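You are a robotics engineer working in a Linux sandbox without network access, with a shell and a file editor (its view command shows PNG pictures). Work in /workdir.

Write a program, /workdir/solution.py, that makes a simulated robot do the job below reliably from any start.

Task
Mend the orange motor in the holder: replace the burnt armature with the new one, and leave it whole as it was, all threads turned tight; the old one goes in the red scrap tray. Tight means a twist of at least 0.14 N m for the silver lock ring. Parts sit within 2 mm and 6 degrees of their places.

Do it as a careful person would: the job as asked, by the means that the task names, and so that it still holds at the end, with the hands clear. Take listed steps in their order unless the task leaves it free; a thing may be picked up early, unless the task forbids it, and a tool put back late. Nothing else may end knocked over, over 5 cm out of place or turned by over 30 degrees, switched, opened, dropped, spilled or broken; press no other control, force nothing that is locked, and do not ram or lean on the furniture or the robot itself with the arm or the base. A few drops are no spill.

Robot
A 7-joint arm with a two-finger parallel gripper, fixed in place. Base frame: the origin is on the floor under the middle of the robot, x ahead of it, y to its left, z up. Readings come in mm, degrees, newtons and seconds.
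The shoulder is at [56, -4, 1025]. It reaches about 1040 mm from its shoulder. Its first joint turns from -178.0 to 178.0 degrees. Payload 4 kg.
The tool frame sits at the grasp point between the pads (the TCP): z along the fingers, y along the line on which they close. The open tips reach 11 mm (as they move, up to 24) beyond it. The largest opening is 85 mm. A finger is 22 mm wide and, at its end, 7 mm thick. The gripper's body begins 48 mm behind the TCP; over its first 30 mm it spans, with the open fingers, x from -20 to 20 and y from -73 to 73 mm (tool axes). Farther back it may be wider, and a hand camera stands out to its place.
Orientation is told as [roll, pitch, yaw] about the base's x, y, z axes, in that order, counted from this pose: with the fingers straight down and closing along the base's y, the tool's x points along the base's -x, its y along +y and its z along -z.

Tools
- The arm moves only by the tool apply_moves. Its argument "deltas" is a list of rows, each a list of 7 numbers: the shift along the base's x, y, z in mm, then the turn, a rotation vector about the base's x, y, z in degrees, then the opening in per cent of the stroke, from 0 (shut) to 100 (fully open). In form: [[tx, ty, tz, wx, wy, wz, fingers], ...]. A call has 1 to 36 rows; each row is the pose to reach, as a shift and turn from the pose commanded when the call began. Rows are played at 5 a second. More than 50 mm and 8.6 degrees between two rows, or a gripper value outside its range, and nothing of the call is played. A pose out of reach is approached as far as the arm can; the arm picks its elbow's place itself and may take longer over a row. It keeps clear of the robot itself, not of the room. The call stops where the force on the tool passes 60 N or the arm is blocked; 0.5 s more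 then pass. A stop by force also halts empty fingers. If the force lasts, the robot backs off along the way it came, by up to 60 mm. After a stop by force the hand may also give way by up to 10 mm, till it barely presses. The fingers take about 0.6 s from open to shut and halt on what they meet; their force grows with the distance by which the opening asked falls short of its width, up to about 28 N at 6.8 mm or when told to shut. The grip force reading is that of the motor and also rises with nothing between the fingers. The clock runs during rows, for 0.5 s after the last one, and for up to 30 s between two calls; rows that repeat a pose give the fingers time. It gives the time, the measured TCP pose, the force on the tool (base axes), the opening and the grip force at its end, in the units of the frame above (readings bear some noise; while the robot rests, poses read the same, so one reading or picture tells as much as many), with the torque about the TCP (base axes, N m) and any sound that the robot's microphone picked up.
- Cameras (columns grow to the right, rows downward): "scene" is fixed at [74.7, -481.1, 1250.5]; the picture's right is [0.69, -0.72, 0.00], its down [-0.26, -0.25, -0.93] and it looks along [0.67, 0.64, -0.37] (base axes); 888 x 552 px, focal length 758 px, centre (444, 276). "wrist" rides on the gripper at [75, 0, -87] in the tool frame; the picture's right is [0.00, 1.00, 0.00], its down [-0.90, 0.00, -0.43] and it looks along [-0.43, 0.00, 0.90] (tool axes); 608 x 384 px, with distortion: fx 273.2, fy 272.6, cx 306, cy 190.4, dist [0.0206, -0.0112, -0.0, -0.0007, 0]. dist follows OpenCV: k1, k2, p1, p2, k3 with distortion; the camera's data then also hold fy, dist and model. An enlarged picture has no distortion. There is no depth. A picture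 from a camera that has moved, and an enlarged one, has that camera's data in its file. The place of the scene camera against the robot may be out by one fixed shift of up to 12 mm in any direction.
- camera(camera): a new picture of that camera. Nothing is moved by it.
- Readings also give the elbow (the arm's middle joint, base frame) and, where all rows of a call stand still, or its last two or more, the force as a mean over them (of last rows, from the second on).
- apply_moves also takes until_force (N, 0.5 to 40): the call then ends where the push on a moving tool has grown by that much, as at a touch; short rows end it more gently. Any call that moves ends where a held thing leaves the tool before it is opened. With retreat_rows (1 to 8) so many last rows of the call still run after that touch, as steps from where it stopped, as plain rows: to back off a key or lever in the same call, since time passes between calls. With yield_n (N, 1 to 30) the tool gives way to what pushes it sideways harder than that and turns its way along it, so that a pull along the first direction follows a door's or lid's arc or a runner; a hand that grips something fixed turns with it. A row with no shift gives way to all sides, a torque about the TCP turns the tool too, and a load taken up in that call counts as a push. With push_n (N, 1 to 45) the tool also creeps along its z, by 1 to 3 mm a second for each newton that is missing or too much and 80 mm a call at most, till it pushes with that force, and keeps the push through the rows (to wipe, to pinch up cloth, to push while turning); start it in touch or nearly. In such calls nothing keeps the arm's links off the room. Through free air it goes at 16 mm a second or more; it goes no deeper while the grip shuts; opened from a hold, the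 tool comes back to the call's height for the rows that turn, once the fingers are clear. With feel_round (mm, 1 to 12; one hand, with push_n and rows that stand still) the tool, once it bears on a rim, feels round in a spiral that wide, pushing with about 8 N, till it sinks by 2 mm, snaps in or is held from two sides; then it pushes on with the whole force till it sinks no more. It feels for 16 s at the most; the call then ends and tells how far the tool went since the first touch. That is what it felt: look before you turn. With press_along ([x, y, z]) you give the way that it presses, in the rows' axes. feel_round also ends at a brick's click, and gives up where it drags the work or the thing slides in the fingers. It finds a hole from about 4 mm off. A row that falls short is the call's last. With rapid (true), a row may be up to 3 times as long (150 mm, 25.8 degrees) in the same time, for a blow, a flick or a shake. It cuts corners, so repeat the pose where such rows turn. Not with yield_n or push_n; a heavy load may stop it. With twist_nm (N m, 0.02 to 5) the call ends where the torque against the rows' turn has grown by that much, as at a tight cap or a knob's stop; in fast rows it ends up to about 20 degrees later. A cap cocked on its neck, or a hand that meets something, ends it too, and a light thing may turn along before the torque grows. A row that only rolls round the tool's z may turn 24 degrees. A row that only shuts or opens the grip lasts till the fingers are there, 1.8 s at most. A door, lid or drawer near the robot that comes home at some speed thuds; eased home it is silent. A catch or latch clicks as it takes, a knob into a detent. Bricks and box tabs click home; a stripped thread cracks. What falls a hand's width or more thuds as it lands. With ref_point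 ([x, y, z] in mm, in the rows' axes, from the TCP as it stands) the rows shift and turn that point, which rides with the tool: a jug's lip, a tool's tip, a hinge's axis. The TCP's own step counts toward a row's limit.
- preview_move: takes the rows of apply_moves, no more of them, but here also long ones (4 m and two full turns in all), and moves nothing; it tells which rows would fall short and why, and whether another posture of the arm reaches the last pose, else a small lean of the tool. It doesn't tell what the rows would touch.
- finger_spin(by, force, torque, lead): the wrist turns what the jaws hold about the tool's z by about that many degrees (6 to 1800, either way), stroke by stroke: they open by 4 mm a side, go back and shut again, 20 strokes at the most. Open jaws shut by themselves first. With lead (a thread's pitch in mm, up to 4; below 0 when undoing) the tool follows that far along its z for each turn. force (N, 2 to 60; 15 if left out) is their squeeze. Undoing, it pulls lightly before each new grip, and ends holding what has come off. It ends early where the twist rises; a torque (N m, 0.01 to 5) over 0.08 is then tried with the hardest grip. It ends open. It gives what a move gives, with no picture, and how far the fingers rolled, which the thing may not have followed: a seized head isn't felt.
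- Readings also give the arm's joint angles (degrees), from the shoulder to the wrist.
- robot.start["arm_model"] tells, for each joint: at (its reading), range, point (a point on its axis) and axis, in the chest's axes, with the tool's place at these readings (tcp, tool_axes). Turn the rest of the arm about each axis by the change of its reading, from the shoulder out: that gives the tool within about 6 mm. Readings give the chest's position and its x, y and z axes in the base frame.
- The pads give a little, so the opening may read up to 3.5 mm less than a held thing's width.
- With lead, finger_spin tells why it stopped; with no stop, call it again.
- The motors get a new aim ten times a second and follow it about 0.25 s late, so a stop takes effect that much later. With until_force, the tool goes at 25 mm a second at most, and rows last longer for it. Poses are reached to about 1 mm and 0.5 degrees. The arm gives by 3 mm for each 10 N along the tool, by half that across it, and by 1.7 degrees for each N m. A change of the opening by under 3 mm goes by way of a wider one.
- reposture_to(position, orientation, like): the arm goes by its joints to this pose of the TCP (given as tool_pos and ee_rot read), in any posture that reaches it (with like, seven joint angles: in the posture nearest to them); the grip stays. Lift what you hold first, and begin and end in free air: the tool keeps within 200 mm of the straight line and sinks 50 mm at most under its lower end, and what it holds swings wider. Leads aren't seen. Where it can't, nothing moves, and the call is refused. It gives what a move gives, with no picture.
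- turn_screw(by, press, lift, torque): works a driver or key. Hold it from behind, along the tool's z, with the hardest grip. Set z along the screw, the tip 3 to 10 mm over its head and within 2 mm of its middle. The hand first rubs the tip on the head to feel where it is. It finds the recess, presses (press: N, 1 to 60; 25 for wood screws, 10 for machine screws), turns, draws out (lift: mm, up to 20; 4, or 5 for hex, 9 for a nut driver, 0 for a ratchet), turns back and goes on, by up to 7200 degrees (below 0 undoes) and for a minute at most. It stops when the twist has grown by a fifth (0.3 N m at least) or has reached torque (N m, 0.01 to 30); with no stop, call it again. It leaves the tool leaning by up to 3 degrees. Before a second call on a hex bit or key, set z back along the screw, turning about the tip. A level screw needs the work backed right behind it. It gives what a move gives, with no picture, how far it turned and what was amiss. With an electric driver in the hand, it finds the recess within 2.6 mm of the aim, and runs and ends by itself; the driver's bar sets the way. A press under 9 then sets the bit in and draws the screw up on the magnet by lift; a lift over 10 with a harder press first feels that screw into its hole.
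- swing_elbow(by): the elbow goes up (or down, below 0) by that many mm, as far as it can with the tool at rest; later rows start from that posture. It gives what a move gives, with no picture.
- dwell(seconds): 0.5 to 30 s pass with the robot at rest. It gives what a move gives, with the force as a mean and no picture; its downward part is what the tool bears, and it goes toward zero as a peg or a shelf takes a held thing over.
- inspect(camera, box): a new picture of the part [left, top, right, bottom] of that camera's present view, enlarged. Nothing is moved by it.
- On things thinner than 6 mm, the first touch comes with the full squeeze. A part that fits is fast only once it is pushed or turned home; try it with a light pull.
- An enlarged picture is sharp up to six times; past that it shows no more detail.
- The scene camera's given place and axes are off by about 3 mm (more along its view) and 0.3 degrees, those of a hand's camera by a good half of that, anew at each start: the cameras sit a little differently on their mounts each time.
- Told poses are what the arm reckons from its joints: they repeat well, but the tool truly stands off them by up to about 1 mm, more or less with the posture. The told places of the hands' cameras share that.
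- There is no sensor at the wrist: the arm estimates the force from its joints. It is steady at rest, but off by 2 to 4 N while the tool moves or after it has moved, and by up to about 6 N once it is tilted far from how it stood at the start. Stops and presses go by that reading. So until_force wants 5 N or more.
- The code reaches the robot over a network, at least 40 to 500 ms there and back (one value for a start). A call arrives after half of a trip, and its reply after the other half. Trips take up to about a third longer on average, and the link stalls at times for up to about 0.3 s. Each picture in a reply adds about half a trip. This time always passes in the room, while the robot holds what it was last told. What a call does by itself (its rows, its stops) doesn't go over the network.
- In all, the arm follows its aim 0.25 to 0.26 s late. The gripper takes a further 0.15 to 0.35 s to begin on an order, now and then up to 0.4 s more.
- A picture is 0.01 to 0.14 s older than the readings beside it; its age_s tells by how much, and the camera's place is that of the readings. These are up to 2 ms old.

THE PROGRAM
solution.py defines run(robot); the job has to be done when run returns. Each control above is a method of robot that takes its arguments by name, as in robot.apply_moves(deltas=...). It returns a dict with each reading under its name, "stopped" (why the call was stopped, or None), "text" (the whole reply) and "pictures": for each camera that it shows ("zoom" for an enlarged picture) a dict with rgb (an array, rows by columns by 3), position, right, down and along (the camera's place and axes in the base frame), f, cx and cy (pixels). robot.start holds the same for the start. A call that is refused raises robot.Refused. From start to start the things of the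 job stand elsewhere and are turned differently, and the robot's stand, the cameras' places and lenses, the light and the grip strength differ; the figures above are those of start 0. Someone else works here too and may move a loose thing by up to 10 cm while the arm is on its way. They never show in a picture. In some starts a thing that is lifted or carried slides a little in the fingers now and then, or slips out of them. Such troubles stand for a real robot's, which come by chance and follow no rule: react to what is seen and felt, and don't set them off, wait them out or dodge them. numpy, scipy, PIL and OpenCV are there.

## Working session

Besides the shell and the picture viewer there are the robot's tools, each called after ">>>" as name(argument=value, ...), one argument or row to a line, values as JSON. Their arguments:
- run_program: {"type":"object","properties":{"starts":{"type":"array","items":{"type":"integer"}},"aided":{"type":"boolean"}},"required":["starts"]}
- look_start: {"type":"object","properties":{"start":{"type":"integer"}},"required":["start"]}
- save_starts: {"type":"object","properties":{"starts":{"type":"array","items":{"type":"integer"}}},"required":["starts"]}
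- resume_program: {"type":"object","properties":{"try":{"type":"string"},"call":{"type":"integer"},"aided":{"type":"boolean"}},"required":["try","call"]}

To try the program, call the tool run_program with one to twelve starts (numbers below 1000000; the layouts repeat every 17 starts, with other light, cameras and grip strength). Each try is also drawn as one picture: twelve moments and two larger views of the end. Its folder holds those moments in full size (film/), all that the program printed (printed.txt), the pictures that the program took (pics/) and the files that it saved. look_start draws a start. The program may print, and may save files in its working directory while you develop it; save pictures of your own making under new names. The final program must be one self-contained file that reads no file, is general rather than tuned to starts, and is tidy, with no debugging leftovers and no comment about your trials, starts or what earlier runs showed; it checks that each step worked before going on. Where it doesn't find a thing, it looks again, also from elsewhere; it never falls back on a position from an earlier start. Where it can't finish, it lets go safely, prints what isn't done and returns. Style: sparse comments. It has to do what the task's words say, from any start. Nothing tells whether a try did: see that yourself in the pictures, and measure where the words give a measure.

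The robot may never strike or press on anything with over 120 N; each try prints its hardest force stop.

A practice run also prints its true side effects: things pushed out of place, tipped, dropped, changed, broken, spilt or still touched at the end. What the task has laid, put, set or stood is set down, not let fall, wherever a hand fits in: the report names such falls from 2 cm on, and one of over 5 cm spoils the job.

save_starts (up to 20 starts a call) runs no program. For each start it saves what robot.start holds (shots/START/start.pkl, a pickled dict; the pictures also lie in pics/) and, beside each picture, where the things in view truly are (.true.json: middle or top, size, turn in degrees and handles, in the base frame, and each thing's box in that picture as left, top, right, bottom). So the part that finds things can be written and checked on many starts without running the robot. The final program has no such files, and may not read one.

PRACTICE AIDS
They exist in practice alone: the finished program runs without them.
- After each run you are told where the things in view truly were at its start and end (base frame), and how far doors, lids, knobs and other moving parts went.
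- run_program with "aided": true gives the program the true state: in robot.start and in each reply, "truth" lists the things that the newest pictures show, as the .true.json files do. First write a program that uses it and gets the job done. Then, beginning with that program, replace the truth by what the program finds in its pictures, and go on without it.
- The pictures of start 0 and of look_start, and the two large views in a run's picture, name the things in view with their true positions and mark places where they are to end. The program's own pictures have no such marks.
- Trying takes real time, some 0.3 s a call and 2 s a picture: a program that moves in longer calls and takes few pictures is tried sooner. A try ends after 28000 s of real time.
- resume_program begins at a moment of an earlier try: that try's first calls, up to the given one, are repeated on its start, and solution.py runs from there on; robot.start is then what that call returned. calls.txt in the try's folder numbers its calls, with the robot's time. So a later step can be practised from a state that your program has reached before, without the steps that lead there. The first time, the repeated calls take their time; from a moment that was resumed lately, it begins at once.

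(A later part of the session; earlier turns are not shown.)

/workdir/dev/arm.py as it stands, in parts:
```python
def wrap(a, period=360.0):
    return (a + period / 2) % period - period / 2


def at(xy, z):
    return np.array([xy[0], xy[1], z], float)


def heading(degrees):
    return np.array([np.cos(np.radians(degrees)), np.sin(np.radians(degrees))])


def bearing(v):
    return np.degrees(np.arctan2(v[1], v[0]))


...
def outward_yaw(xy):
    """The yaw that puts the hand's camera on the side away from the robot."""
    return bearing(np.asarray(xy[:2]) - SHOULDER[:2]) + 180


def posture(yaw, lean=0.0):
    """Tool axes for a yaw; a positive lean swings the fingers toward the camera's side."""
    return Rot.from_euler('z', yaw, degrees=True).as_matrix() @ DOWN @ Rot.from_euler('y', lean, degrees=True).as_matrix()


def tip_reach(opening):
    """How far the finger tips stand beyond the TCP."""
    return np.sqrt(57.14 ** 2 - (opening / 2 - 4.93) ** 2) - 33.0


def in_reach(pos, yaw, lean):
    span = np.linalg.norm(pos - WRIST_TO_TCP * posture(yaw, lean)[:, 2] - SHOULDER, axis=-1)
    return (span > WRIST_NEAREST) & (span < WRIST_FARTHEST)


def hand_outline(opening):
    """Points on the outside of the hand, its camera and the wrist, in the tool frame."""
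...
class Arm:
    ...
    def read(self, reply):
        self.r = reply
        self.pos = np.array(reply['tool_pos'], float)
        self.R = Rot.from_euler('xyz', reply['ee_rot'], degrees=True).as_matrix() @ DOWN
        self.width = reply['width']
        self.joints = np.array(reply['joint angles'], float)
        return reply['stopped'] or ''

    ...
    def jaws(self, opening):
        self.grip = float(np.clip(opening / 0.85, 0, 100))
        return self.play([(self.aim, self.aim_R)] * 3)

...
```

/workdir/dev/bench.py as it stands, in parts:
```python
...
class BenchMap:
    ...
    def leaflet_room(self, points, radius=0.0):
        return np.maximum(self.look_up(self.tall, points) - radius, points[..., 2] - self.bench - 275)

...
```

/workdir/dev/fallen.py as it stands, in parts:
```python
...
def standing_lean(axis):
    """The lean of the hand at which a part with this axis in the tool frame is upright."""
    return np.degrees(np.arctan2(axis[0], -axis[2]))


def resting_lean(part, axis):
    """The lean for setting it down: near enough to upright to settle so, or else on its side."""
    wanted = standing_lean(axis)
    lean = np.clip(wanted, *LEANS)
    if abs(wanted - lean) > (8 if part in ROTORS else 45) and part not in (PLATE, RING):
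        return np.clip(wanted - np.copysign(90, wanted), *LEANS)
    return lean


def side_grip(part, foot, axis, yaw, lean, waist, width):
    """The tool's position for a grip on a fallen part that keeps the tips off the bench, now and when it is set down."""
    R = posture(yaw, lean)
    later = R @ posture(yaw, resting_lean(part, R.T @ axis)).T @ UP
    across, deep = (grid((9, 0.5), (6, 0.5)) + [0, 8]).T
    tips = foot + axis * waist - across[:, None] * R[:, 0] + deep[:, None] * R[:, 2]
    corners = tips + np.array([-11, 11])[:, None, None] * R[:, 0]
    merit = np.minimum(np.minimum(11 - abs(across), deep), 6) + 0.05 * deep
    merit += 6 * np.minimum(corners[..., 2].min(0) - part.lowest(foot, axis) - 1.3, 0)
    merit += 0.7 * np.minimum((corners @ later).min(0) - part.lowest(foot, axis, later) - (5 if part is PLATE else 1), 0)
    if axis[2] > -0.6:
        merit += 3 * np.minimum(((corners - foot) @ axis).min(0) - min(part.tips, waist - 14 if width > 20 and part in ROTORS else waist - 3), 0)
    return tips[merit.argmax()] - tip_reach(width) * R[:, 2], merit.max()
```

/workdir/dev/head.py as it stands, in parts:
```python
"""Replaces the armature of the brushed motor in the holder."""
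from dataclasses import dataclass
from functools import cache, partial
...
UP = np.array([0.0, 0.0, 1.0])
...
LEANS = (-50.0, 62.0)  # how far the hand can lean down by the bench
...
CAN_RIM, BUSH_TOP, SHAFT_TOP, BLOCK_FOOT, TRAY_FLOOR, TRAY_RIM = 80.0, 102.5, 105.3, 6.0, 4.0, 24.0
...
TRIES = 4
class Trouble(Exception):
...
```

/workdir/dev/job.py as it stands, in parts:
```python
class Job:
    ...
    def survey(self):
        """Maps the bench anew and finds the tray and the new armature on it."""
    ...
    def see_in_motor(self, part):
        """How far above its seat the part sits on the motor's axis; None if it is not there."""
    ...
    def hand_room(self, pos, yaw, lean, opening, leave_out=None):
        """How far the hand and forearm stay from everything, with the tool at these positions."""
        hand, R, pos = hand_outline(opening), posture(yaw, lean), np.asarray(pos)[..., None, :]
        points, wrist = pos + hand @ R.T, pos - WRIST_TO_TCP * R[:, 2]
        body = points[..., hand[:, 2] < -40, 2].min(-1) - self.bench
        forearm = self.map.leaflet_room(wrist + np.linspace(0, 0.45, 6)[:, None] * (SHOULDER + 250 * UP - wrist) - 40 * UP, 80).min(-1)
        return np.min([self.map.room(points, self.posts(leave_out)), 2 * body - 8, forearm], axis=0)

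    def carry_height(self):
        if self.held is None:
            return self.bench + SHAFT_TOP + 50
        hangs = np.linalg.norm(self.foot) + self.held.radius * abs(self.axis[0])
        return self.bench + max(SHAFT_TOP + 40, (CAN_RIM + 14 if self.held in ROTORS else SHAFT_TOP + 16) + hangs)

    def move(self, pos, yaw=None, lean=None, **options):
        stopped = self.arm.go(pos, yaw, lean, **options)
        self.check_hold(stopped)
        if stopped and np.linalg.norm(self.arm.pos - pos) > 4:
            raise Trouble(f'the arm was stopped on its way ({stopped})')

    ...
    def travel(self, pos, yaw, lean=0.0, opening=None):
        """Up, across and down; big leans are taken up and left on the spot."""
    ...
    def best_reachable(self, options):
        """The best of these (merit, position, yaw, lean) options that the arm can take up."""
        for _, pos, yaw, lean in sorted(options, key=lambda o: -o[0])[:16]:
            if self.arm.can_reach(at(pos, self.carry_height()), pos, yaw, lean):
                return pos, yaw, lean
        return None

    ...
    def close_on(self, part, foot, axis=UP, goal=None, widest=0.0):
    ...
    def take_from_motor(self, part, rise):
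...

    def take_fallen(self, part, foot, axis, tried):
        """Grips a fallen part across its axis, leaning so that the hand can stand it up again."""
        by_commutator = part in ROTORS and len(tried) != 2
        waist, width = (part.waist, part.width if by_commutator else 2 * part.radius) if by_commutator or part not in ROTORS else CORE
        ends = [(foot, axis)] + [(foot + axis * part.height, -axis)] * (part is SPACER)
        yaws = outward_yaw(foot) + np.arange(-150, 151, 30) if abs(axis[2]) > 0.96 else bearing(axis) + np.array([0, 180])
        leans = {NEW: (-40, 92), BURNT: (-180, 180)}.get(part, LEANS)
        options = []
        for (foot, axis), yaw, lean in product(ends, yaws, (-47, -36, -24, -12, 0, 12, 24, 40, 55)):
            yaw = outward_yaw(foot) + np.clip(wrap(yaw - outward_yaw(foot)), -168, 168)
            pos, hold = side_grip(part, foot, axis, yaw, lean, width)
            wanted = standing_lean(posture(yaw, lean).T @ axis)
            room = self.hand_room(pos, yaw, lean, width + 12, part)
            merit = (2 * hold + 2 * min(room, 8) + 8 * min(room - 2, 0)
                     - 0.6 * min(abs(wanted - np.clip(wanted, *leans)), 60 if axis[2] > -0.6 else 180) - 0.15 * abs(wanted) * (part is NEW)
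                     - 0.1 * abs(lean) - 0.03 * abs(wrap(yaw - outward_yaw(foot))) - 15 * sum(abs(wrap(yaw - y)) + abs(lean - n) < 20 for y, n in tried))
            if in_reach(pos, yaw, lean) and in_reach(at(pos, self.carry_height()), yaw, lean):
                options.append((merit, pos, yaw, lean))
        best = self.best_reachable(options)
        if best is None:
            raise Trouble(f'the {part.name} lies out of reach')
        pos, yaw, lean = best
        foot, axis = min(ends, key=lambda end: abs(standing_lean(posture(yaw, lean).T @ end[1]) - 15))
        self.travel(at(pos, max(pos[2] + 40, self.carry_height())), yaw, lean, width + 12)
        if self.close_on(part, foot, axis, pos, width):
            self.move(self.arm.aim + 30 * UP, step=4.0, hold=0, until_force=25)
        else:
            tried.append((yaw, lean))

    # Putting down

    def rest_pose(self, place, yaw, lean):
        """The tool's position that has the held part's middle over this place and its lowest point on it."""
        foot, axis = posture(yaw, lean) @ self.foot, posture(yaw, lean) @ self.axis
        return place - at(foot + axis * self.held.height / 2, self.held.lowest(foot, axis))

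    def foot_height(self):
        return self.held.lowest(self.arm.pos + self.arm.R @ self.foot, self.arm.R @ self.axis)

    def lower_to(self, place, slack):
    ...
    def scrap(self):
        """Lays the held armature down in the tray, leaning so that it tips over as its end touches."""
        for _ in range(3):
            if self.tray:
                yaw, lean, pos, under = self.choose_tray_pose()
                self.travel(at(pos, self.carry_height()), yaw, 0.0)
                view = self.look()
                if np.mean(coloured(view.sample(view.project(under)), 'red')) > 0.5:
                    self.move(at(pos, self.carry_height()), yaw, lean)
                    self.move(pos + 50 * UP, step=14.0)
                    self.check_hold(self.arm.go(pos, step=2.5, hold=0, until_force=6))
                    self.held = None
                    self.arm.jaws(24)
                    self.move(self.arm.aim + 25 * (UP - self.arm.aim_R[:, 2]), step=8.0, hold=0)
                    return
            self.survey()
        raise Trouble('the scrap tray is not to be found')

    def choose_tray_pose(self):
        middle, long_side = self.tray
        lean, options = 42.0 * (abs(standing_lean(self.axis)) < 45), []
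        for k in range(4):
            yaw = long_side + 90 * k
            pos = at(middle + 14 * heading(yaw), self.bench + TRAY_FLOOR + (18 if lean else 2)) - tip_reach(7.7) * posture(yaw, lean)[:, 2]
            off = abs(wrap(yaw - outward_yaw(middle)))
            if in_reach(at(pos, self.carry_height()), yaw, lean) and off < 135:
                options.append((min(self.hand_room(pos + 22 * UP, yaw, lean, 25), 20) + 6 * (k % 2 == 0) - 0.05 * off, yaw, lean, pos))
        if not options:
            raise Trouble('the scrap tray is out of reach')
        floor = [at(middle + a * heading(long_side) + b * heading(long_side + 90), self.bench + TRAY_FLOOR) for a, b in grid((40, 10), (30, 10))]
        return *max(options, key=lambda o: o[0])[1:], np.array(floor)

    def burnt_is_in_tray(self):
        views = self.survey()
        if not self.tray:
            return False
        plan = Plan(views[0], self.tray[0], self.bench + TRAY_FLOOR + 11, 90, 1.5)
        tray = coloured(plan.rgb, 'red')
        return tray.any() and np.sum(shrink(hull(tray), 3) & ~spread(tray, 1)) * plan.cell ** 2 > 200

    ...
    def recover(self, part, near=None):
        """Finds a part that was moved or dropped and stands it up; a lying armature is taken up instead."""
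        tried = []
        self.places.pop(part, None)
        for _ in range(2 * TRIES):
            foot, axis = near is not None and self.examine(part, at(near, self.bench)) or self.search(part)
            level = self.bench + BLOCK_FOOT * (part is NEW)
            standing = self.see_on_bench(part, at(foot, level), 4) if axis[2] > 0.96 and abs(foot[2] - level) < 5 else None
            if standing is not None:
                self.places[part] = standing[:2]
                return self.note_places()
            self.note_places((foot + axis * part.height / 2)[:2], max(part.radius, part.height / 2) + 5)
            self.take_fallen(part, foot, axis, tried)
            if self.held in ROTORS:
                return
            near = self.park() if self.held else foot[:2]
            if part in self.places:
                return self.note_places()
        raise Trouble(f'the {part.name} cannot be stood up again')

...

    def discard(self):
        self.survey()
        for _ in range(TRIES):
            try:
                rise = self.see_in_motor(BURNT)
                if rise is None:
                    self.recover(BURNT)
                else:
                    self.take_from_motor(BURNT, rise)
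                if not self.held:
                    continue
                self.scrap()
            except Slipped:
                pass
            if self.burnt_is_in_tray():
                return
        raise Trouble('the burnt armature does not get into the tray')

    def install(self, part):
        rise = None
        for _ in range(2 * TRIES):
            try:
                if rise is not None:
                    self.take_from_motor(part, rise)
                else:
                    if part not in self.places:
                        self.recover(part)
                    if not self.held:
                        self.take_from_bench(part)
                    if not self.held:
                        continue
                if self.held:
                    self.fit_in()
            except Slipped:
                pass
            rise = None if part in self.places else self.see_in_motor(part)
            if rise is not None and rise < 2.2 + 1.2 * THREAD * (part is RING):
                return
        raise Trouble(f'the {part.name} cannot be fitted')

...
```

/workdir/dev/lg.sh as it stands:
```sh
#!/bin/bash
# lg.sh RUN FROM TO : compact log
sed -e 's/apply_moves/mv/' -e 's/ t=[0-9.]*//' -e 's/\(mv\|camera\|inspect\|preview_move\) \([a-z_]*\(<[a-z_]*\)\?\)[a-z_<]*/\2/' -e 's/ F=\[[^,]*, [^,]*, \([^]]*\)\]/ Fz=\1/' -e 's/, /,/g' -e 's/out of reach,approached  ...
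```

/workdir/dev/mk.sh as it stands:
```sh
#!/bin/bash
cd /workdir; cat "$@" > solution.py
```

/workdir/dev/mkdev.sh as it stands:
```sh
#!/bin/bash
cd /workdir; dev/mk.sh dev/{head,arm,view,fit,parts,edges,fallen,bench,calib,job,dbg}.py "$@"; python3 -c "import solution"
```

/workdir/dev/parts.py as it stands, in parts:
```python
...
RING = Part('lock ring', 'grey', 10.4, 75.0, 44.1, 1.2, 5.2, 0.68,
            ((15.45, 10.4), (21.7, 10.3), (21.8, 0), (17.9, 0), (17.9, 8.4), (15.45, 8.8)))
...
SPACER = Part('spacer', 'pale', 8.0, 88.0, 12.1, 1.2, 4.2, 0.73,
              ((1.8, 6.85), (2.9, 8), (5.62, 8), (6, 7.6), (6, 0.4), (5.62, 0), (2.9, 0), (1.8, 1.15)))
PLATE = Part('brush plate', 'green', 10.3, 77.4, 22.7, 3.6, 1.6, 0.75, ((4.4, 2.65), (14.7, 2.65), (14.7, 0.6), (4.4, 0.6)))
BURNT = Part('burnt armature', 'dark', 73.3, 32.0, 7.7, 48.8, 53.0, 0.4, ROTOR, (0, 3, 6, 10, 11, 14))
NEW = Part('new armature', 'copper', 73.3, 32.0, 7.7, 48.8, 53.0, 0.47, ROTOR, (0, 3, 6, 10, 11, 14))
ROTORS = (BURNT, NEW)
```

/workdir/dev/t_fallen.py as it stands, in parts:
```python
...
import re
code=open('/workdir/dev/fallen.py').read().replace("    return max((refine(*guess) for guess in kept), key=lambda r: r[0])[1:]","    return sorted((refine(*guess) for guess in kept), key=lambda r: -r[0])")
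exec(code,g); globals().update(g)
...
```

```bash
cd /workdir && python3 - <<'E'
def sub(f,a,b):
    s=open(f).read(); assert s.count(a)==1,(f,a,s.count(a)); open(f,'w').write(s.replace(a,b))
def between(f,a,b,new):
    s=open(f).read(); i=s.index(a); j=s.index(b,i); open(f,'w').write(s[:i]+new+s[j:])
J='dev/job.py'
between(J,"    def take_fallen(self","    # Putting down",'''    def take_fallen(self, part, foot, axis, tried):
        """Grips a fallen part across its axis, leaning so that the hand can stand it up again.

        Where the commutator cannot be got at, the armature is gripped by its core."""
        by_core = part in ROTORS and len(tried) % 2 == (part is NEW)
        waist = CORE if by_core else part.waist
        width = part.width if part in ROTORS and not by_core else 2 * part.radius
        ends = [(foot, axis)] + [(foot + axis * part.height, -axis)] * (part is SPACER)
        yaws = outward_yaw(foot) + np.arange(-150, 151, 30) if abs(axis[2]) > 0.96 else bearing(axis) + np.array([0, 180])
        to_fit = part is NEW and not by_core
        leans = (-40, 92) if to_fit else (-180, 180) if part in ROTORS else LEANS
        options = []
        for (foot, axis), yaw, lean in product(ends, yaws, (-47, -36, -24, -12, 0, 12, 24, 40, 55)):
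            yaw = outward_yaw(foot) + np.clip(wrap(yaw - outward_yaw(foot)), -168, 168)
            pos, hold = side_grip(part, foot, axis, yaw, lean, waist, width)
            wanted = standing_lean(posture(yaw, lean).T @ axis)
            short = min(abs(wanted - np.clip(wanted, *leans)), 60 if axis[2] > -0.6 else 180)
            room = self.hand_room(pos, yaw, lean, width + 12, part)
            failed = sum(abs(wrap(yaw - y)) + abs(lean - n) < 20 for y, n in tried)
            merit = (2 * hold + 2 * min(room, 8) + 8 * min(room - 2, 0) - 0.6 * short - 0.15 * abs(wanted) * to_fit
                     - 0.1 * abs(lean) - 0.03 * abs(wrap(yaw - outward_yaw(foot))) - 15 * failed)
            off_leaflet = self.map.leaflet_room(pos + hand_outline(width + 12) @ posture(yaw, lean).T).min() > -10
            if off_leaflet and in_reach(pos, yaw, lean) and in_reach(at(pos, self.carry_height()), yaw, lean):
                options.append((merit, pos, yaw, lean))
        best = self.best_reachable(options)
        if best is None:
            raise Trouble(f'the {part.name} lies out of reach')
        pos, yaw, lean = best
        foot, axis = min(ends, key=lambda end: abs(standing_lean(posture(yaw, lean).T @ end[1]) - 15))
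        self.travel(at(pos, max(pos[2] + 40, self.carry_height())), yaw, lean, width + 12)
        with suppress(Slipped):
            if self.close_on(part, foot, axis, pos, width):
                self.move(self.arm.aim + 30 * UP, step=4.0, hold=0, until_force=25)
        if self.held:
            tried.clear()
        else:
            tried.append((yaw, lean))

''')
sub('dev/head.py',"from dataclasses","from contextlib import suppress\nfrom dataclasses")
sub('dev/parts.py',"ROTORS = (BURNT, NEW)","ROTORS = (BURNT, NEW)\nCORE = 30.3  # the middle of an armature's iron core, above its foot")
sub('dev/fallen.py',"""    if axis[2] > -0.6:
        merit += 3 * np.minimum(((corners - foot) @ axis).min(0) - min(part.tips, waist - 14 if width > 20 and part in ROTORS else waist - 3), 0)""",
"""    if axis[2] > -0.6 and waist != CORE:
        merit += 3 * np.minimum(((corners - foot) @ axis).min(0) - min(part.tips, waist - 3), 0)""")
sub('dev/fallen.py',"""    if abs(wanted - lean) > (8 if part in ROTORS else 45) and part not in (PLATE, RING):""","""    if part in ROTORS or abs(wanted - lean) > 45 and part not in (PLATE, RING):""")
sub('dev/fallen.py','''near enough to upright to settle so, or else on its side."""''','''near enough to upright to settle so, or else, like any armature, on its side."""''')
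sub(J,"""            if self.held in ROTORS:
                return
""","""            if self.held is BURNT or self.held is NEW and self.arm.width < 12:
                return
""")
sub(J,"""                    self.arm.jaws(24)
""","""                    self.arm.jaws(self.arm.width + 16)
""")
between(J,"        lean, options = 42.0 *","            off = abs(wrap(yaw - outward_yaw(middle)))",'''        upright, options = abs(standing_lean(self.axis)) < 45, []
        lean = 42.0 if upright else np.clip(resting_lean(BURNT, self.axis), -24, 30)
        for k in range(4):
            yaw = long_side + 90 * k
            if upright:
                pos = at(middle + 14 * heading(yaw), self.bench + TRAY_FLOOR + 18) - tip_reach(BURNT.width) * posture(yaw, lean)[:, 2]
            else:
                pos = self.rest_pose(at(middle, self.bench + TRAY_FLOOR - 4), yaw, lean)
''')
between(J,"    def discard(self):","    def install(self, part):",'''    def discard(self):
        """An armature that slips into the tray is taken up again and laid down."""
        self.survey()
        for _ in range(TRIES):
            try:
                rise = self.see_in_motor(BURNT)
                if rise is None:
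                    self.recover(BURNT)
                else:
                    self.take_from_motor(BURNT, rise)
                if self.held:
                    self.scrap()
                    if self.burnt_is_in_tray():
                        return
            except Slipped:
                pass
            except Trouble:
                if self.held or not self.burnt_is_in_tray():
                    raise
                return
        if not self.burnt_is_in_tray():
            raise Trouble('the burnt armature does not get into the tray')

''')
E
grep -n "over_ring" dev/job.py; dev/mkdev.sh && echo ok
```

```text
ok
```

>>> run_program(
  starts=[50,34,39,38,47,49,44,37,40,43,45,46],
  aided=true,
)

```text
start 50: the program ran to its end; ended at 713 s after 279 calls; force stops 0; side effects: none; picture: runs/031_start50/film.png
truly, at the start (base frame, mm): new armature middle [564.0, -52.0, 802.0], turned -86.0 degrees; blue end bell middle [630.0, 5.0, 851.0], turned -90.0 degrees; silver lock ring middle [630.0, 5.0, 840.0], turned -90.0 degrees; red scrap tray top [610.0, -230.0, 764.0], turned -93.0 degrees; beech block middle [564.0, -52.0, 770.0], turned -78.0 degrees; motor leaflet middle [622.0, 295.0, 893.0], turned -90.0 degrees
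truly, at the end (base frame, mm): new armature middle [630.0, 5.0, 829.0], turned -79.0 degrees; blue end bell middle [630.0, 5.0, 851.0], turned -90.0 degrees; silver lock ring middle [630.0, 5.0, 840.0], turned -14.0 degrees; burnt armature middle [609.0, -232.0, 775.0], turned -2.0 degrees; red scrap tray top [610.0, -230.0, 764.0], turned -93.0 degrees; beech block middle [564.0, -52.0, 770.0], turned -78.0 degrees; motor leaflet middle [622.0, 295.0, 893.0], turned -90.0 degrees; red scrap tray middle [610.0, -230.0, 772.0], turned -93.0 degrees; insulating tape middle [795.0, -90.0, 769.0], turned 90.0 degrees
truly, parts that move: flat parts box lid turns from 0 (shut) to 170 (open) degrees: -0 at the start, -0 to -0 on the way, -0 at the end

start 34: the program ran to its end; ended at 804 s after 275 calls; force stops 0; side effects: none; picture: runs/031_start34/film.png
truly, at the start (base frame, mm): new armature middle [665.0, 44.0, 802.0], turned -102.0 degrees; blue end bell middle [730.0, 105.0, 851.0], turned -90.0 degrees; silver lock ring middle [730.0, 105.0, 840.0], turned -90.0 degrees; red scrap tray top [710.0, -130.0, 764.0], turned -93.0 degrees; beech block middle [665.0, 44.0, 770.0], turned -94.0 degrees
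truly, at the end (base frame, mm): new armature middle [730.0, 105.0, 829.0], turned -97.0 degrees; blue end bell middle [730.0, 105.0, 851.0], turned -5.0 degrees; silver lock ring middle [730.0, 105.0, 840.0], turned -174.0 degrees; burnt armature middle [710.0, -116.0, 775.0], turned 175.0 degrees; red scrap tray top [710.0, -131.0, 764.0], turned -93.0 degrees; beech block middle [665.0, 43.0, 770.0], turned -93.0 degrees; red scrap tray middle [710.0, -131.0, 772.0], turned -93.0 degrees; insulating tape middle [895.0, 10.0, 769.0], turned 90.0 degrees; motor leaflet middle [741.0, 425.0, 893.0], turned -88.0 degrees
truly, parts that move: flat parts box lid turns from 0 (shut) to 170 (open) degrees: -0 at the start, -0 to -0 on the way, -0 at the end

start 39: the program ran to its end; ended at 711 s after 278 calls; force stops 0; side effects: none; picture: runs/031_start39/film.png
truly, at the start (base frame, mm): new armature middle [658.0, -46.0, 802.0], turned -81.0 degrees; blue end bell middle [580.0, 55.0, 851.0], turned -90.0 degrees; silver lock ring middle [580.0, 55.0, 840.0], turned -90.0 degrees; red scrap tray top [560.0, -180.0, 764.0], turned -93.0 degrees; red scrap tray middle [560.0, -180.0, 772.0], turned -93.0 degrees
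truly, at the end (base frame, mm): new armature middle [580.0, 55.0, 829.0], turned -71.0 degrees; blue end bell middle [580.0, 55.0, 851.0], turned -90.0 degrees; silver lock ring middle [580.0, 55.0, 840.0], turned 56.0 degrees; burnt armature middle [569.0, -169.0, 775.0], turned 178.0 degrees; red scrap tray top [560.0, -180.0, 764.0], turned -93.0 degrees; beech block middle [658.0, -46.0, 770.0], turned -73.0 degrees; red scrap tray middle [560.0, -180.0, 772.0], turned -93.0 degrees; motor leaflet middle [583.0, 373.0, 893.0], turned -86.0 degrees; insulating tape middle [745.0, -40.0, 769.0], turned 90.0 degrees
truly, parts that move: flat parts box lid turns from 0 (shut) to 170 (open) degrees: -0 at the start, -0 to -0 on the way, -0 at the end

start 38: the program ran to its end; ended at 680 s after 277 calls; force stops 0; side effects: none; picture: runs/031_start38/film.png
truly, at the start (base frame, mm): new armature middle [594.0, -496.0, 802.0], turned -116.0 degrees; blue end bell middle [520.0, -442.0, 851.0], turned -135.0 degrees; silver lock ring middle [520.0, -442.0, 840.0], turned -135.0 degrees; red scrap tray top [339.0, -594.0, 764.0], turned -138.0 degrees
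truly, at the end (base frame, mm): new armature middle [519.0, -442.0, 829.0], turned -117.0 degrees; blue end bell middle [520.0, -442.0, 851.0], turned -128.0 degrees; silver lock ring middle [520.0, -442.0, 840.0], turned -36.0 degrees; burnt armature middle [346.0, -587.0, 775.0], turned 132.0 degrees; red scrap tray top [339.0, -594.0, 764.0], turned -138.0 degrees; beech block middle [594.0, -496.0, 770.0], turned -108.0 degrees; red scrap tray middle [339.0, -594.0, 772.0], turned -138.0 degrees; motor leaflet middle [752.0, -213.0, 893.0], turned -138.0 degrees; insulating tape middle [569.0, -626.0, 769.0], turned 45.0 degrees
truly, parts that move: flat parts box lid turns from 0 (shut) to 170 (open) degrees: -0 at the start, -0 to -0 on the way, -0 at the end

start 47: the program ran to its end; ended at 728 s after 272 calls; force stops 0; side effects: none; picture: runs/031_start47/film.png
truly, at the start (base frame, mm): new armature middle [571.0, 348.0, 802.0], turned -76.0 degrees; blue end bell middle [548.0, 484.0, 851.0], turned -45.0 degrees; silver lock ring middle [548.0, 484.0, 840.0], turned -45.0 degrees; red scrap tray top [700.0, 304.0, 764.0], turned -48.0 degrees
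truly, at the end (base frame, mm): new armature middle [548.0, 484.0, 829.0], turned -65.0 degrees; blue end bell middle [548.0, 484.0, 851.0], turned -49.0 degrees; silver lock ring middle [548.0, 484.0, 840.0], turned 121.0 degrees; burnt armature middle [697.0, 308.0, 775.0], turned -136.0 degrees; red scrap tray top [700.0, 304.0, 764.0], turned -48.0 degrees; beech block middle [571.0, 348.0, 770.0], turned -68.0 degrees; red scrap tray middle [700.0, 304.0, 772.0], turned -48.0 degrees; motor leaflet middle [308.0, 718.0, 893.0], turned -46.0 degrees; insulating tape middle [732.0, 534.0, 769.0], turned 135.0 degrees
truly, parts that move: flat parts box lid turns from 0 (shut) to 170 (open) degrees: -0 at the start, -0 to -0 on the way, -0 at the end

start 49: the program ran to its end; ended at 702 s after 273 calls; force stops 0; side effects: none; picture: runs/031_start49/film.png
truly, at the start (base frame, mm): new armature middle [778.0, 32.0, 802.0], turned -87.0 degrees; blue end bell middle [730.0, 105.0, 851.0], turned -90.0 degrees; silver lock ring middle [730.0, 105.0, 840.0], turned -90.0 degrees; red scrap tray top [710.0, -130.0, 764.0], turned -93.0 degrees; motor leaflet middle [740.0, 493.0, 893.0], turned -89.0 degrees
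truly, at the end (base frame, mm): new armature middle [730.0, 105.0, 829.0], turned -80.0 degrees; blue end bell middle [730.0, 105.0, 851.0], turned -97.0 degrees; silver lock ring middle [730.0, 105.0, 840.0], turned 87.0 degrees; burnt armature middle [712.0, -122.0, 775.0], turned 177.0 degrees; red scrap tray top [710.0, -132.0, 764.0], turned -93.0 degrees; beech block middle [778.0, 32.0, 770.0], turned -79.0 degrees; red scrap tray middle [710.0, -132.0, 772.0], turned -93.0 degrees; insulating tape middle [895.0, 10.0, 769.0], turned 90.0 degrees
truly, parts that move: flat parts box lid turns from 0 (shut) to 170 (open) degrees: -0 at the start, -0 to -0 on the way, -0 at the end

start 44: the program ran to its end; ended at 673 s after 280 calls; force stops 0; side effects: none; picture: runs/031_start44/film.png
truly, at the start (base frame, mm): new armature middle [441.0, -504.0, 802.0], turned -109.0 degrees; blue end bell middle [378.0, -442.0, 851.0], turned -135.0 degrees; silver lock ring middle [378.0, -442.0, 840.0], turned -135.0 degrees; red scrap tray top [198.0, -594.0, 764.0], turned -138.0 degrees; red scrap tray middle [198.0, -594.0, 772.0], turned -138.0 degrees
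truly, at the end (base frame, mm): new armature middle [378.0, -442.0, 829.0], turned -109.0 degrees; blue end bell middle [378.0, -442.0, 851.0], turned 126.0 degrees; silver lock ring middle [378.0, -442.0, 840.0], turned 83.0 degrees; burnt armature middle [214.0, -590.0, 775.0], turned 128.0 degrees; red scrap tray top [198.0, -595.0, 764.0], turned -138.0 degrees; beech block middle [441.0, -504.0, 770.0], turned -101.0 degrees; red scrap tray middle [198.0, -595.0, 772.0], turned -138.0 degrees; insulating tape middle [428.0, -626.0, 769.0], turned 45.0 degrees; motor leaflet middle [655.0, -164.0, 893.0], turned -135.0 degrees
truly, parts that move: flat parts box lid turns from 0 (shut) to 170 (open) degrees: -0 at the start, -0 to -0 on the way, -0 at the end

start 37: the program ran to its end; ended at 809 s after 277 calls; force stops 0; side effects: none; picture: runs/031_start37/film.png
truly, at the start (base frame, mm): new armature middle [554.0, -107.0, 802.0], turned -101.0 degrees; blue end bell middle [630.0, 5.0, 851.0], turned -90.0 degrees; silver lock ring middle [630.0, 5.0, 840.0], turned -90.0 degrees; red scrap tray top [610.0, -230.0, 764.0], turned -93.0 degrees; beech block middle [554.0, -107.0, 770.0], turned -93.0 degrees
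truly, at the end (base frame, mm): new armature middle [630.0, 5.0, 829.0], turned -88.0 degrees; blue end bell middle [630.0, 5.0, 851.0], turned -105.0 degrees; silver lock ring middle [630.0, 5.0, 840.0], turned 56.0 degrees; burnt armature middle [611.0, -219.0, 775.0], turned 176.0 degrees; red scrap tray top [610.0, -230.0, 764.0], turned -93.0 degrees; beech block middle [554.0, -107.0, 770.0], turned -93.0 degrees; red scrap tray middle [610.0, -230.0, 772.0], turned -93.0 degrees; insulating tape middle [795.0, -90.0, 769.0], turned 90.0 degrees; motor leaflet middle [621.0, 356.0, 893.0], turned -88.0 degrees
truly, parts that move: flat parts box lid turns from 0 (shut) to 170 (open) degrees: -0 at the start, -0 to -0 on the way, -0 at the end

start 40: the program ran to its end; ended at 672 s after 275 calls; force stops 0; side effects: none; picture: runs/031_start40/film.png
truly, at the start (base frame, mm): new armature middle [631.0, -145.0, 802.0], turned -63.0 degrees; blue end bell middle [630.0, -45.0, 851.0], turned -90.0 degrees; silver lock ring middle [630.0, -45.0, 840.0], turned -90.0 degrees; red scrap tray top [610.0, -280.0, 764.0], turned -93.0 degrees; motor leaflet middle [618.0, 320.0, 893.0], turned -89.0 degrees
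truly, at the end (base frame, mm): new armature middle [630.0, -45.0, 829.0], turned -53.0 degrees; blue end bell middle [630.0, -45.0, 851.0], turned -87.0 degrees; silver lock ring middle [630.0, -45.0, 840.0], turned -107.0 degrees; burnt armature middle [609.0, -272.0, 775.0], turned 177.0 degrees; red scrap tray top [610.0, -280.0, 764.0], turned -93.0 degrees; beech block middle [631.0, -145.0, 770.0], turned -55.0 degrees; red scrap tray middle [610.0, -280.0, 772.0], turned -93.0 degrees; insulating tape middle [795.0, -140.0, 769.0], turned 90.0 degrees; motor leaflet middle [618.0, 320.0, 893.0], turned -89.0 degrees
truly, parts that move: flat parts box lid turns from 0 (shut) to 170 (open) degrees: -0 at the start, -0 to -0 on the way, -0 at the end

start 43: the program ran to its end; ended at 782 s after 273 calls; force stops 0; side effects: none; picture: runs/031_start43/film.png
truly, at the start (base frame, mm): new armature middle [711.0, -13.0, 802.0], turned -73.0 degrees; blue end bell middle [630.0, 5.0, 851.0], turned -90.0 degrees; silver lock ring middle [630.0, 5.0, 840.0], turned -90.0 degrees; red scrap tray top [610.0, -230.0, 764.0], turned -93.0 degrees; red scrap tray middle [610.0, -230.0, 772.0], turned -93.0 degrees
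truly, at the end (base frame, mm): new armature middle [630.0, 5.0, 829.0], turned -71.0 degrees; blue end bell middle [630.0, 5.0, 851.0], turned -97.0 degrees; silver lock ring middle [630.0, 5.0, 840.0], turned 152.0 degrees; burnt armature middle [609.0, -228.0, 775.0], turned 175.0 degrees; red scrap tray top [610.0, -231.0, 764.0], turned -93.0 degrees; beech block middle [711.0, -13.0, 770.0], turned -65.0 degrees; red scrap tray middle [610.0, -231.0, 772.0], turned -93.0 degrees; insulating tape middle [795.0, -90.0, 769.0], turned 90.0 degrees
truly, parts that move: flat parts box lid turns from 0 (shut) to 170 (open) degrees: -0 at the start, -0 to -0 on the way, -0 at the end

start 45: the program ran to its end; ended at 656 s after 274 calls; force stops 0; side effects: none; picture: runs/031_start45/film.png
truly, at the start (base frame, mm): new armature middle [731.0, -75.0, 802.0], turned -83.0 degrees; blue end bell middle [680.0, 5.0, 851.0], turned -90.0 degrees; silver lock ring middle [680.0, 5.0, 840.0], turned -90.0 degrees; red scrap tray top [660.0, -230.0, 764.0], turned -93.0 degrees; motor leaflet middle [689.0, 393.0, 893.0], turned -89.0 degrees
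truly, at the end (base frame, mm): new armature middle [680.0, 5.0, 829.0], turned -76.0 degrees; blue end bell middle [680.0, 5.0, 851.0], turned -81.0 degrees; silver lock ring middle [680.0, 5.0, 840.0], turned -95.0 degrees; burnt armature middle [660.0, -222.0, 775.0], turned 177.0 degrees; red scrap tray top [660.0, -230.0, 764.0], turned -93.0 degrees; beech block middle [731.0, -76.0, 770.0], turned -75.0 degrees; red scrap tray middle [660.0, -230.0, 772.0], turned -93.0 degrees; insulating tape middle [845.0, -90.0, 769.0], turned 90.0 degrees
truly, parts that move: flat parts box lid turns from 0 (shut) to 170 (open) degrees: -0 at the start, -0 to -0 on the way, -0 at the end

start 46: the program ran to its end; ended at 753 s after 274 calls; force stops 0; side effects: none; picture: runs/031_start46/film.png
truly, at the start (base frame, mm): new armature middle [571.0, -64.0, 802.0], turned -123.0 degrees; blue end bell middle [630.0, 5.0, 851.0], turned -90.0 degrees; silver lock ring middle [630.0, 5.0, 840.0], turned -90.0 degrees; red scrap tray top [610.0, -230.0, 764.0], turned -93.0 degrees; beech block middle [571.0, -64.0, 770.0], turned -115.0 degrees; red scrap tray middle [610.0, -230.0, 772.0], turned -93.0 degrees
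truly, at the end (base frame, mm): new armature middle [630.0, 5.0, 829.0], turned -115.0 degrees; blue end bell middle [630.0, 5.0, 851.0], turned -94.0 degrees; silver lock ring middle [630.0, 5.0, 840.0], turned -119.0 degrees; burnt armature middle [609.0, -228.0, 775.0], turned 178.0 degrees; red scrap tray top [610.0, -231.0, 764.0], turned -93.0 degrees; beech block middle [571.0, -64.0, 770.0], turned -115.0 degrees; red scrap tray middle [610.0, -231.0, 772.0], turned -93.0 degrees; insulating tape middle [795.0, -90.0, 769.0], turned 90.0 degrees; motor leaflet middle [633.0, 366.0, 893.0], turned -91.0 degrees
truly, parts that move: flat parts box lid turns from 0 (shut) to 170 (open) degrees: -0 at the start, -0 to -0 on the way, -0 at the end
```

```bash
cd /workdir; python3 dev/events.py 031 600; for d in runs/031_start*; do echo -n "${d##*start}: "; for k in leaflet block tray; do grep -o "MOVED $k \[[^]]*\] yaw [-0-9.]*" $d/log.txt | sed 's/MOVED //; s/\.0//g' | tail -n +2 | tr '\n' ';'; done; echo; done
```

```text
031_start34 DONE -170 -170 -170 -170 -170 -170 -170 170 170 170 170 170 170 129T 1T
    62 held lock ring [-0.03, -0.6, -0.71] p0.29 m0.67; 69 park lock ring high 3.23; 82 detour; 93 detour; 109 park spacer high -1.63; 168 held new armature [1.59, 0.13, -0.86] p-1.79 m0.64; 170 fit_in new armature high 23.13; 171 held new armature [0.15, -0.08, -1.69] p-0.13 m0.63; 174 fit_in new armature high -2.77; 207 held spacer [0.23, -0.56, -0.12] p4.78 m0.77; 208 fit_in spacer:  out of reach, approached as far as the arm can: row 4 (row 
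031_start37 DONE -170 -170 -170 -170 -170 -170 -170 170 170 170 170 170 170 135T 1T
    57 held lock ring [1.01, 0.24, -0.79] p0.63 m0.67; 65 park lock ring high 2.49; 234 fit_in lock ring high 10.2; 238 fit_in lock ring high 9.26; 239 held lock ring [0.81, 0.09, 0.01] p-5.14 m0.88
031_start38 DONE -170 -170 -170 -170 -170 -170 -170 170 170 170 170 170 170 69T 2T
    61 held lock ring [-0.03, -0.39, 0.43] p1.14 m0.65; 68 park lock ring high 3.2; 235 fit_in lock ring high 7.16; 236 held lock ring [1.09, 0.09, 0.07] p-9.47 m0.72
031_start39 DONE -170 -170 -170 -170 -170 -170 -170 170 170 170 170 170 170 75T 2T
    63 held lock ring [0.36, -0.03, -0.38] p-0.06 m0.65; 68 held lock ring [0.44, 0.19, 3.0] p5.68 m0.56; 70 park lock ring high 6.13; 238 fit_in lock ring high 13.55
031_start40 DONE -170 -170 -170 -170 -170 -170 -170 170 170 170 170 170 170 135T 17T 12T
    63 held lock ring [0.05, -0.3, -0.03] p-0.5 m0.66
031_start43 DONE -170 -170 -170 -170 -170 -170 -170 170 170 170 170 170 170 136T 1T
    63 held lock ring [0.02, 0.45, -1.9] p0.67 m0.58
031_start44 DONE -170 -170 -170 -170 -170 -170 -170 170 170 170 170 170 170 135T 1T
    61 held lock ring [0.48, 0.05, 2.15] p1.94 m0.64; 68 park lock ring high 4.02; 236 fit_in lock ring high 10.24; 240 fit_in lock ring high 10.45
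031_start45 DONE -170 -170 -170 -170 -170 -170 -170 170 170 170 170 170 170 135T 8T
    62 held lock ring [-0.5, 0.08, 0.33] p-0.78 m0.69; 69 park lock ring high 2.74
031_start46 DONE -170 -170 -170 -170 -170 -170 -170 170 170 170 170 170 170 136T 60 2T
    62 held lock ring [0.94, 0.16, -2.45] p-0.43 m0.58
031_start47 DONE -170 -170 -170 -170 -170 -170 -170 170 170 170 170 170 170 136T 2T
    62 held lock ring [0.49, 0.51, -0.93] p-0.64 m0.66; 69 park lock ring high 2.47
031_start49 DONE -170 -170 -170 -170 -170 -170 -170 170 170 170 170 170 170 61T 2T
    63 held lock ring [0.14, 0.33, 0.21] p-1.23 m0.68; 70 park lock ring high 2.41; 235 held lock ring [0.2, 0.34, -4.86] p-2.54 m0.93
031_start50 DONE -170 -170 -170 -170 -170 -170 -170 170 170 170 170 170 170 170 13T 12T
    62 held lock ring [0.04, -0.23, -1.79] p1.07 m0.64; 69 park lock ring high 2.61; 236 fit_in lock ring high 8.89; 237 held lock ring [1.0, 0.03, 0.01] p-7.58 m0.84
34: 
37: 
38: 
39: 
40: 
43: 
44: 
45: 
46: 
47: 
49: tray [710, -132, 772] yaw -93;
50: 
```

```bash
cd /workdir && for s in 34 39 44 46; do echo "== $s"; dev/lg.sh 031_start$s 59 71 250 | grep -E "HELD|fit_held|grip_depth|come off" | sed -E 's/ q=\[[^]]*\]//; s/ rot=\[[^]]*\]//; s/lock ring/ring/g' | cut -c1-150 | sed -n '1,3p;6,8p'; done;  for s in 37 38 44; do echo "== $s"; grep solve_mount runs/031_start$s/log.txt | tail -1; dev/lg.sh 031_start$s 230 246 250 | grep -E "fit_in|fit_held|lower_to" | grep -v see_held | sed -E 's/ q=\[[^]]*\]//; s/lock ring/ring/g; s/stopped in row//' | cut -c1-150; done
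```

```text
== 34
61 finger_spin stroke<undo_ring [ring] pos=[729.5,104.5,862.4] Fz=-1.0 w=43.9 !! fingers rolled: -170.0 | strokes: 2 | stopped: it has come off its th
   > fit_held ring shift [-0.03,-0.6,-0.71] pitch 0.29 match 0.67
   > grip_depth [] 11.69
   > fit_held ring shift [0.29,0.39,1.28] pitch -0.86 match 0.82
68 park<remove [ring] pos=[739.2,4.8,793.9] Fz=-0.6 w=43.9 HELD ring [0.2,-0.8,13.9] tilt 0
69 lower_to<park [ring] pos=[739.0,5.0,781.5] Fz=1.0 w=43.9 !! stopped in row 13: TOUCH HELD ring [-0.5,-1.3,13.5] tilt 0
== 39
62 finger_spin stroke<undo_ring [ring] pos=[579.8,54.6,861.9] Fz=-0.1 w=44.0 !! fingers rolled: -170.0 | strokes: 2 | stopped: it has come off its thr
   > fit_held ring shift [0.36,-0.03,-0.38] pitch -0.06 match 0.65
   > grip_depth [] 12.02
   > fit_held ring shift [0.44,0.19,3.0] pitch 5.68 match 0.56
69 park<remove [ring] pos=[551.2,-47.4,792.5] Fz=1.1 w=43.7 HELD ring [0.1,0.0,5.5] tilt 5
70 lower_to<park [ring] pos=[551.5,-47.1,783.0] Fz=1.6 w=43.7 !! stopped in row 10: TOUCH HELD ring [-0.6,0.1,6.1] tilt 5
== 44
60 finger_spin stroke<undo_ring [ring] pos=[379.0,-441.8,862.6] Fz=-0.8 w=43.9 !! fingers rolled: -170.0 | strokes: 2 | stopped: it has come off its t
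   > fit_held ring shift [0.48,0.05,2.15] pitch 1.94 match 0.64
   > grip_depth [] 14.55
   > fit_held ring shift [0.58,0.41,-0.94] pitch -0.5 match 0.79
67 park<remove [ring] pos=[337.5,-533.0,793.9] Fz=0.7 w=43.9 HELD ring [-1.1,-0.1,12.9] tilt 0
68 lower_to<park [ring] pos=[337.7,-532.6,782.2] Fz=1.8 w=43.9 !! stopped in row 12: TOUCH HELD ring [-0.7,-0.0,13.2] tilt 0
== 46
61 finger_spin stroke<undo_ring [ring] pos=[630.6,3.7,861.0] Fz=-1.1 w=44.0 !! fingers rolled: -170.0 | strokes: 2 | stopped: it has come off its thre
   > fit_held ring shift [0.94,0.16,-2.45] pitch -0.43 match 0.58
   > grip_depth [] 9.95
   > fit_held ring shift [0.06,0.38,0.65] pitch -2.0 match 0.85
68 park<remove [ring] pos=[691.5,-76.1,796.0] Fz=-0.3 w=44.0 HELD ring [0.2,-1.2,13.0] tilt 1
69 lower_to<park [ring] pos=[691.7,-76.2,781.0] Fz=0.9 w=44.0 !! stopped in row 15: TOUCH HELD ring [-0.0,-1.2,13.0] tilt 1
== 37
   > solve_mount [] [[629.77, 6.53, 861.37], [-2.07, -0.83, -0.19, -0.09, 0.18, -0.29], 0.15]
231 travel<fit_in [ring] pos=[630.4,6.7,904.6] rot=[0.0,-0.1,-178.8] Fz=0.0 w=43.5 HELD ring [0.6,0.7,16.6] tilt 0
   > fit_held ring shift [0.55,-0.34,-0.93] pitch -1.27 match 0.93
233 fit_in<install [ring] pos=[630.5,6.4,892.1] rot=[0.0,-0.1,-178.8] Fz=-0.4 w=43.5 HELD ring [0.5,0.4,16.1] tilt 0
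234 lower_to<fit_in [ring] pos=[630.6,6.4,871.1] rot=[0.0,-0.1,-178.8] Fz=1.6 w=43.5 !!  18: TOUCH HELD ring [0.4,0.4,16.1] tilt 1
   > lower_to [] 10.2
   > fit_held ring shift [0.09,-0.01,-0.14] pitch -1.24 match 0.88
236 fit_in<install [ring] pos=[630.6,6.3,874.5] rot=[0.0,-0.1,-178.8] Fz=-2.2 w=43.5 HELD ring [0.4,0.3,16.5] tilt 1
237 fit_in<install [ring] pos=[630.5,6.4,874.3] rot=[0.0,-0.1,-178.8] Fz=-1.8 w=43.5 HELD ring [0.5,0.4,16.3] tilt 1
238 lower_to<fit_in [ring] pos=[630.8,6.1,870.3] rot=[0.0,-0.1,-178.8] Fz=-1.4 w=43.5 !!  7: TOUCH HELD ring [0.2,1.1,16.3] tilt 4
   > lower_to [] 9.26
   > fit_held ring shift [0.81,0.09,0.01] pitch -5.14 match 0.88
240 fit_in<install [ring] pos=[630.7,6.4,874.1] rot=[0.0,-0.1,-178.8] Fz=-0.3 w=43.5 HELD ring [0.3,1.4,16.1] tilt 4
241 fit_in<install [ring] pos=[628.2,6.2,872.0] rot=[0.1,5.4,-178.8] Fz=-1.1 w=43.5 HELD ring [0.3,1.2,16.1] tilt 1
242 lower_to<fit_in [ring] pos=[628.3,6.0,859.8] rot=[0.0,5.3,-178.8] Fz=2.0 w=43.5 !!  10: TOUCH HELD ring [0.1,1.0,16.9] tilt 0
   > lower_to [] -1.24
243 let_go<fit_in [ring] pos=[628.3,6.0,859.8] rot=[0.0,5.3,-178.8] Fz=1.3 w=58.1
244 let_go<fit_in [ring] pos=[628.6,6.3,880.9] rot=[0.0,5.3,-178.8] Fz=-0.5 w=58.1
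== 38
   > solve_mount [] [[519.16, -441.71, 862.7], [-0.17, -0.16, 2.47, -0.04, -0.05, 0.01], 0.2]
232 travel<fit_in [ring] pos=[517.6,-440.4,907.5] rot=[0.1,5.7,136.9] Fz=-0.6 w=43.5 HELD ring [1.0,-0.5,18.7] tilt 0
   > fit_held ring shift [0.5,-0.05,-0.95] pitch -1.45 match 0.85
234 fit_in<install [ring] pos=[518.2,-440.9,894.1] rot=[0.1,5.7,136.9] Fz=-0.2 w=43.5 HELD ring [0.2,-0.5,19.2] tilt 0
235 lower_to<fit_in [ring] pos=[518.1,-440.8,870.2] rot=[0.1,5.6,136.9] Fz=-0.7 w=43.5 !!  21: TOUCH HELD ring [0.4,-0.5,18.3] tilt 7
   > lower_to [] 7.16
   > fit_held ring shift [1.09,0.09,0.07] pitch -9.47 match 0.72
237 fit_in<install [ring] pos=[518.4,-440.7,874.0] rot=[0.1,5.7,136.9] Fz=-0.3 w=43.5 HELD ring [0.3,-0.2,18.1] tilt 7
238 fit_in<install [ring] pos=[516.3,-438.9,869.5] rot=[0.0,15.5,136.6] Fz=-0.8 w=43.5 HELD ring [0.7,-1.0,18.3] tilt 3
239 lower_to<fit_in [ring] pos=[515.7,-438.4,861.8] rot=[0.0,15.5,136.6] Fz=4.3 w=43.5 HELD ring [0.6,-0.3,18.6] tilt 3
   > lower_to [] -0.73
240 let_go<fit_in [ring] pos=[515.6,-438.3,861.8] rot=[0.0,15.4,136.6] Fz=-0.3 w=58.0 MOVED ring [520.0,-442.0,843.0] yaw -38.0 tilt 0
241 let_go<fit_in [ring] pos=[515.7,-438.1,880.1] rot=[0.0,15.4,136.6] Fz=-1.4 w=58.0
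== 44
   > solve_mount [] [[377.75, -441.48, 862.39], [0.02, -0.7, 2.01, -0.1, 0.05, 0.04], 0.09]
233 travel<fit_in [ring] pos=[377.5,-441.5,905.2] rot=[0.1,0.1,126.3] Fz=-0.3 w=43.9 HELD ring [0.7,-0.1,17.2] tilt 0
   > fit_held ring shift [0.48,0.35,-0.02] pitch -1.09 match 0.95
235 fit_in<install [ring] pos=[378.3,-441.8,892.3] rot=[0.1,0.1,126.3] Fz=0.7 w=43.9 HELD ring [1.4,0.1,17.3] tilt 0
236 lower_to<fit_in [ring] pos=[378.6,-441.8,871.4] rot=[0.1,0.1,126.3] Fz=1.6 w=43.9 !!  17: TOUCH HELD ring [0.4,-0.2,17.4] tilt 0
   > lower_to [] 10.24
   > fit_held ring shift [-0.08,0.19,-0.19] pitch -0.96 match 0.87
238 fit_in<install [ring] pos=[378.6,-441.8,875.5] rot=[0.1,0.1,126.3] Fz=-1.2 w=43.9 HELD ring [0.4,-0.2,17.5] tilt 0
239 fit_in<install [ring] pos=[378.6,-441.8,875.0] rot=[0.1,0.1,126.3] Fz=-1.2 w=43.9 HELD ring [0.4,-0.2,17.0] tilt 0
240 lower_to<fit_in [ring] pos=[378.4,-442.0,871.8] rot=[0.1,0.1,126.3] Fz=0.6 w=43.9 !!  5: TOUCH HELD ring [1.1,0.1,16.8] tilt 0
   > lower_to [] 10.45
   > fit_held ring shift [-0.11,-0.38,-0.01] pitch -0.81 match 0.89
242 fit_in<install [ring] pos=[378.7,-442.1,875.3] rot=[0.1,0.1,126.3] Fz=-1.0 w=43.9 HELD ring [0.9,0.3,17.3] tilt 0
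243 fit_in<install [ring] pos=[377.8,-440.9,875.1] rot=[0.1,0.1,126.3] Fz=-0.2 w=43.9 HELD ring [1.0,0.5,17.1] tilt 0
244 lower_to<fit_in [ring] pos=[377.9,-441.3,860.8] rot=[0.0,0.1,126.3] Fz=1.8 w=43.9 !!  12: TOUCH HELD ring [0.6,0.3,17.8] tilt 0
   > lower_to [] -0.52
245 let_go<fit_in [ring] pos=[377.9,-441.3,860.8] rot=[0.0,0.1,126.3] Fz=0.7 w=58.1
246 let_go<fit_in [ring] pos=[377.8,-441.2,882.1] rot=[0.0,0.1,126.3] Fz=-1.0 w=58.1
```

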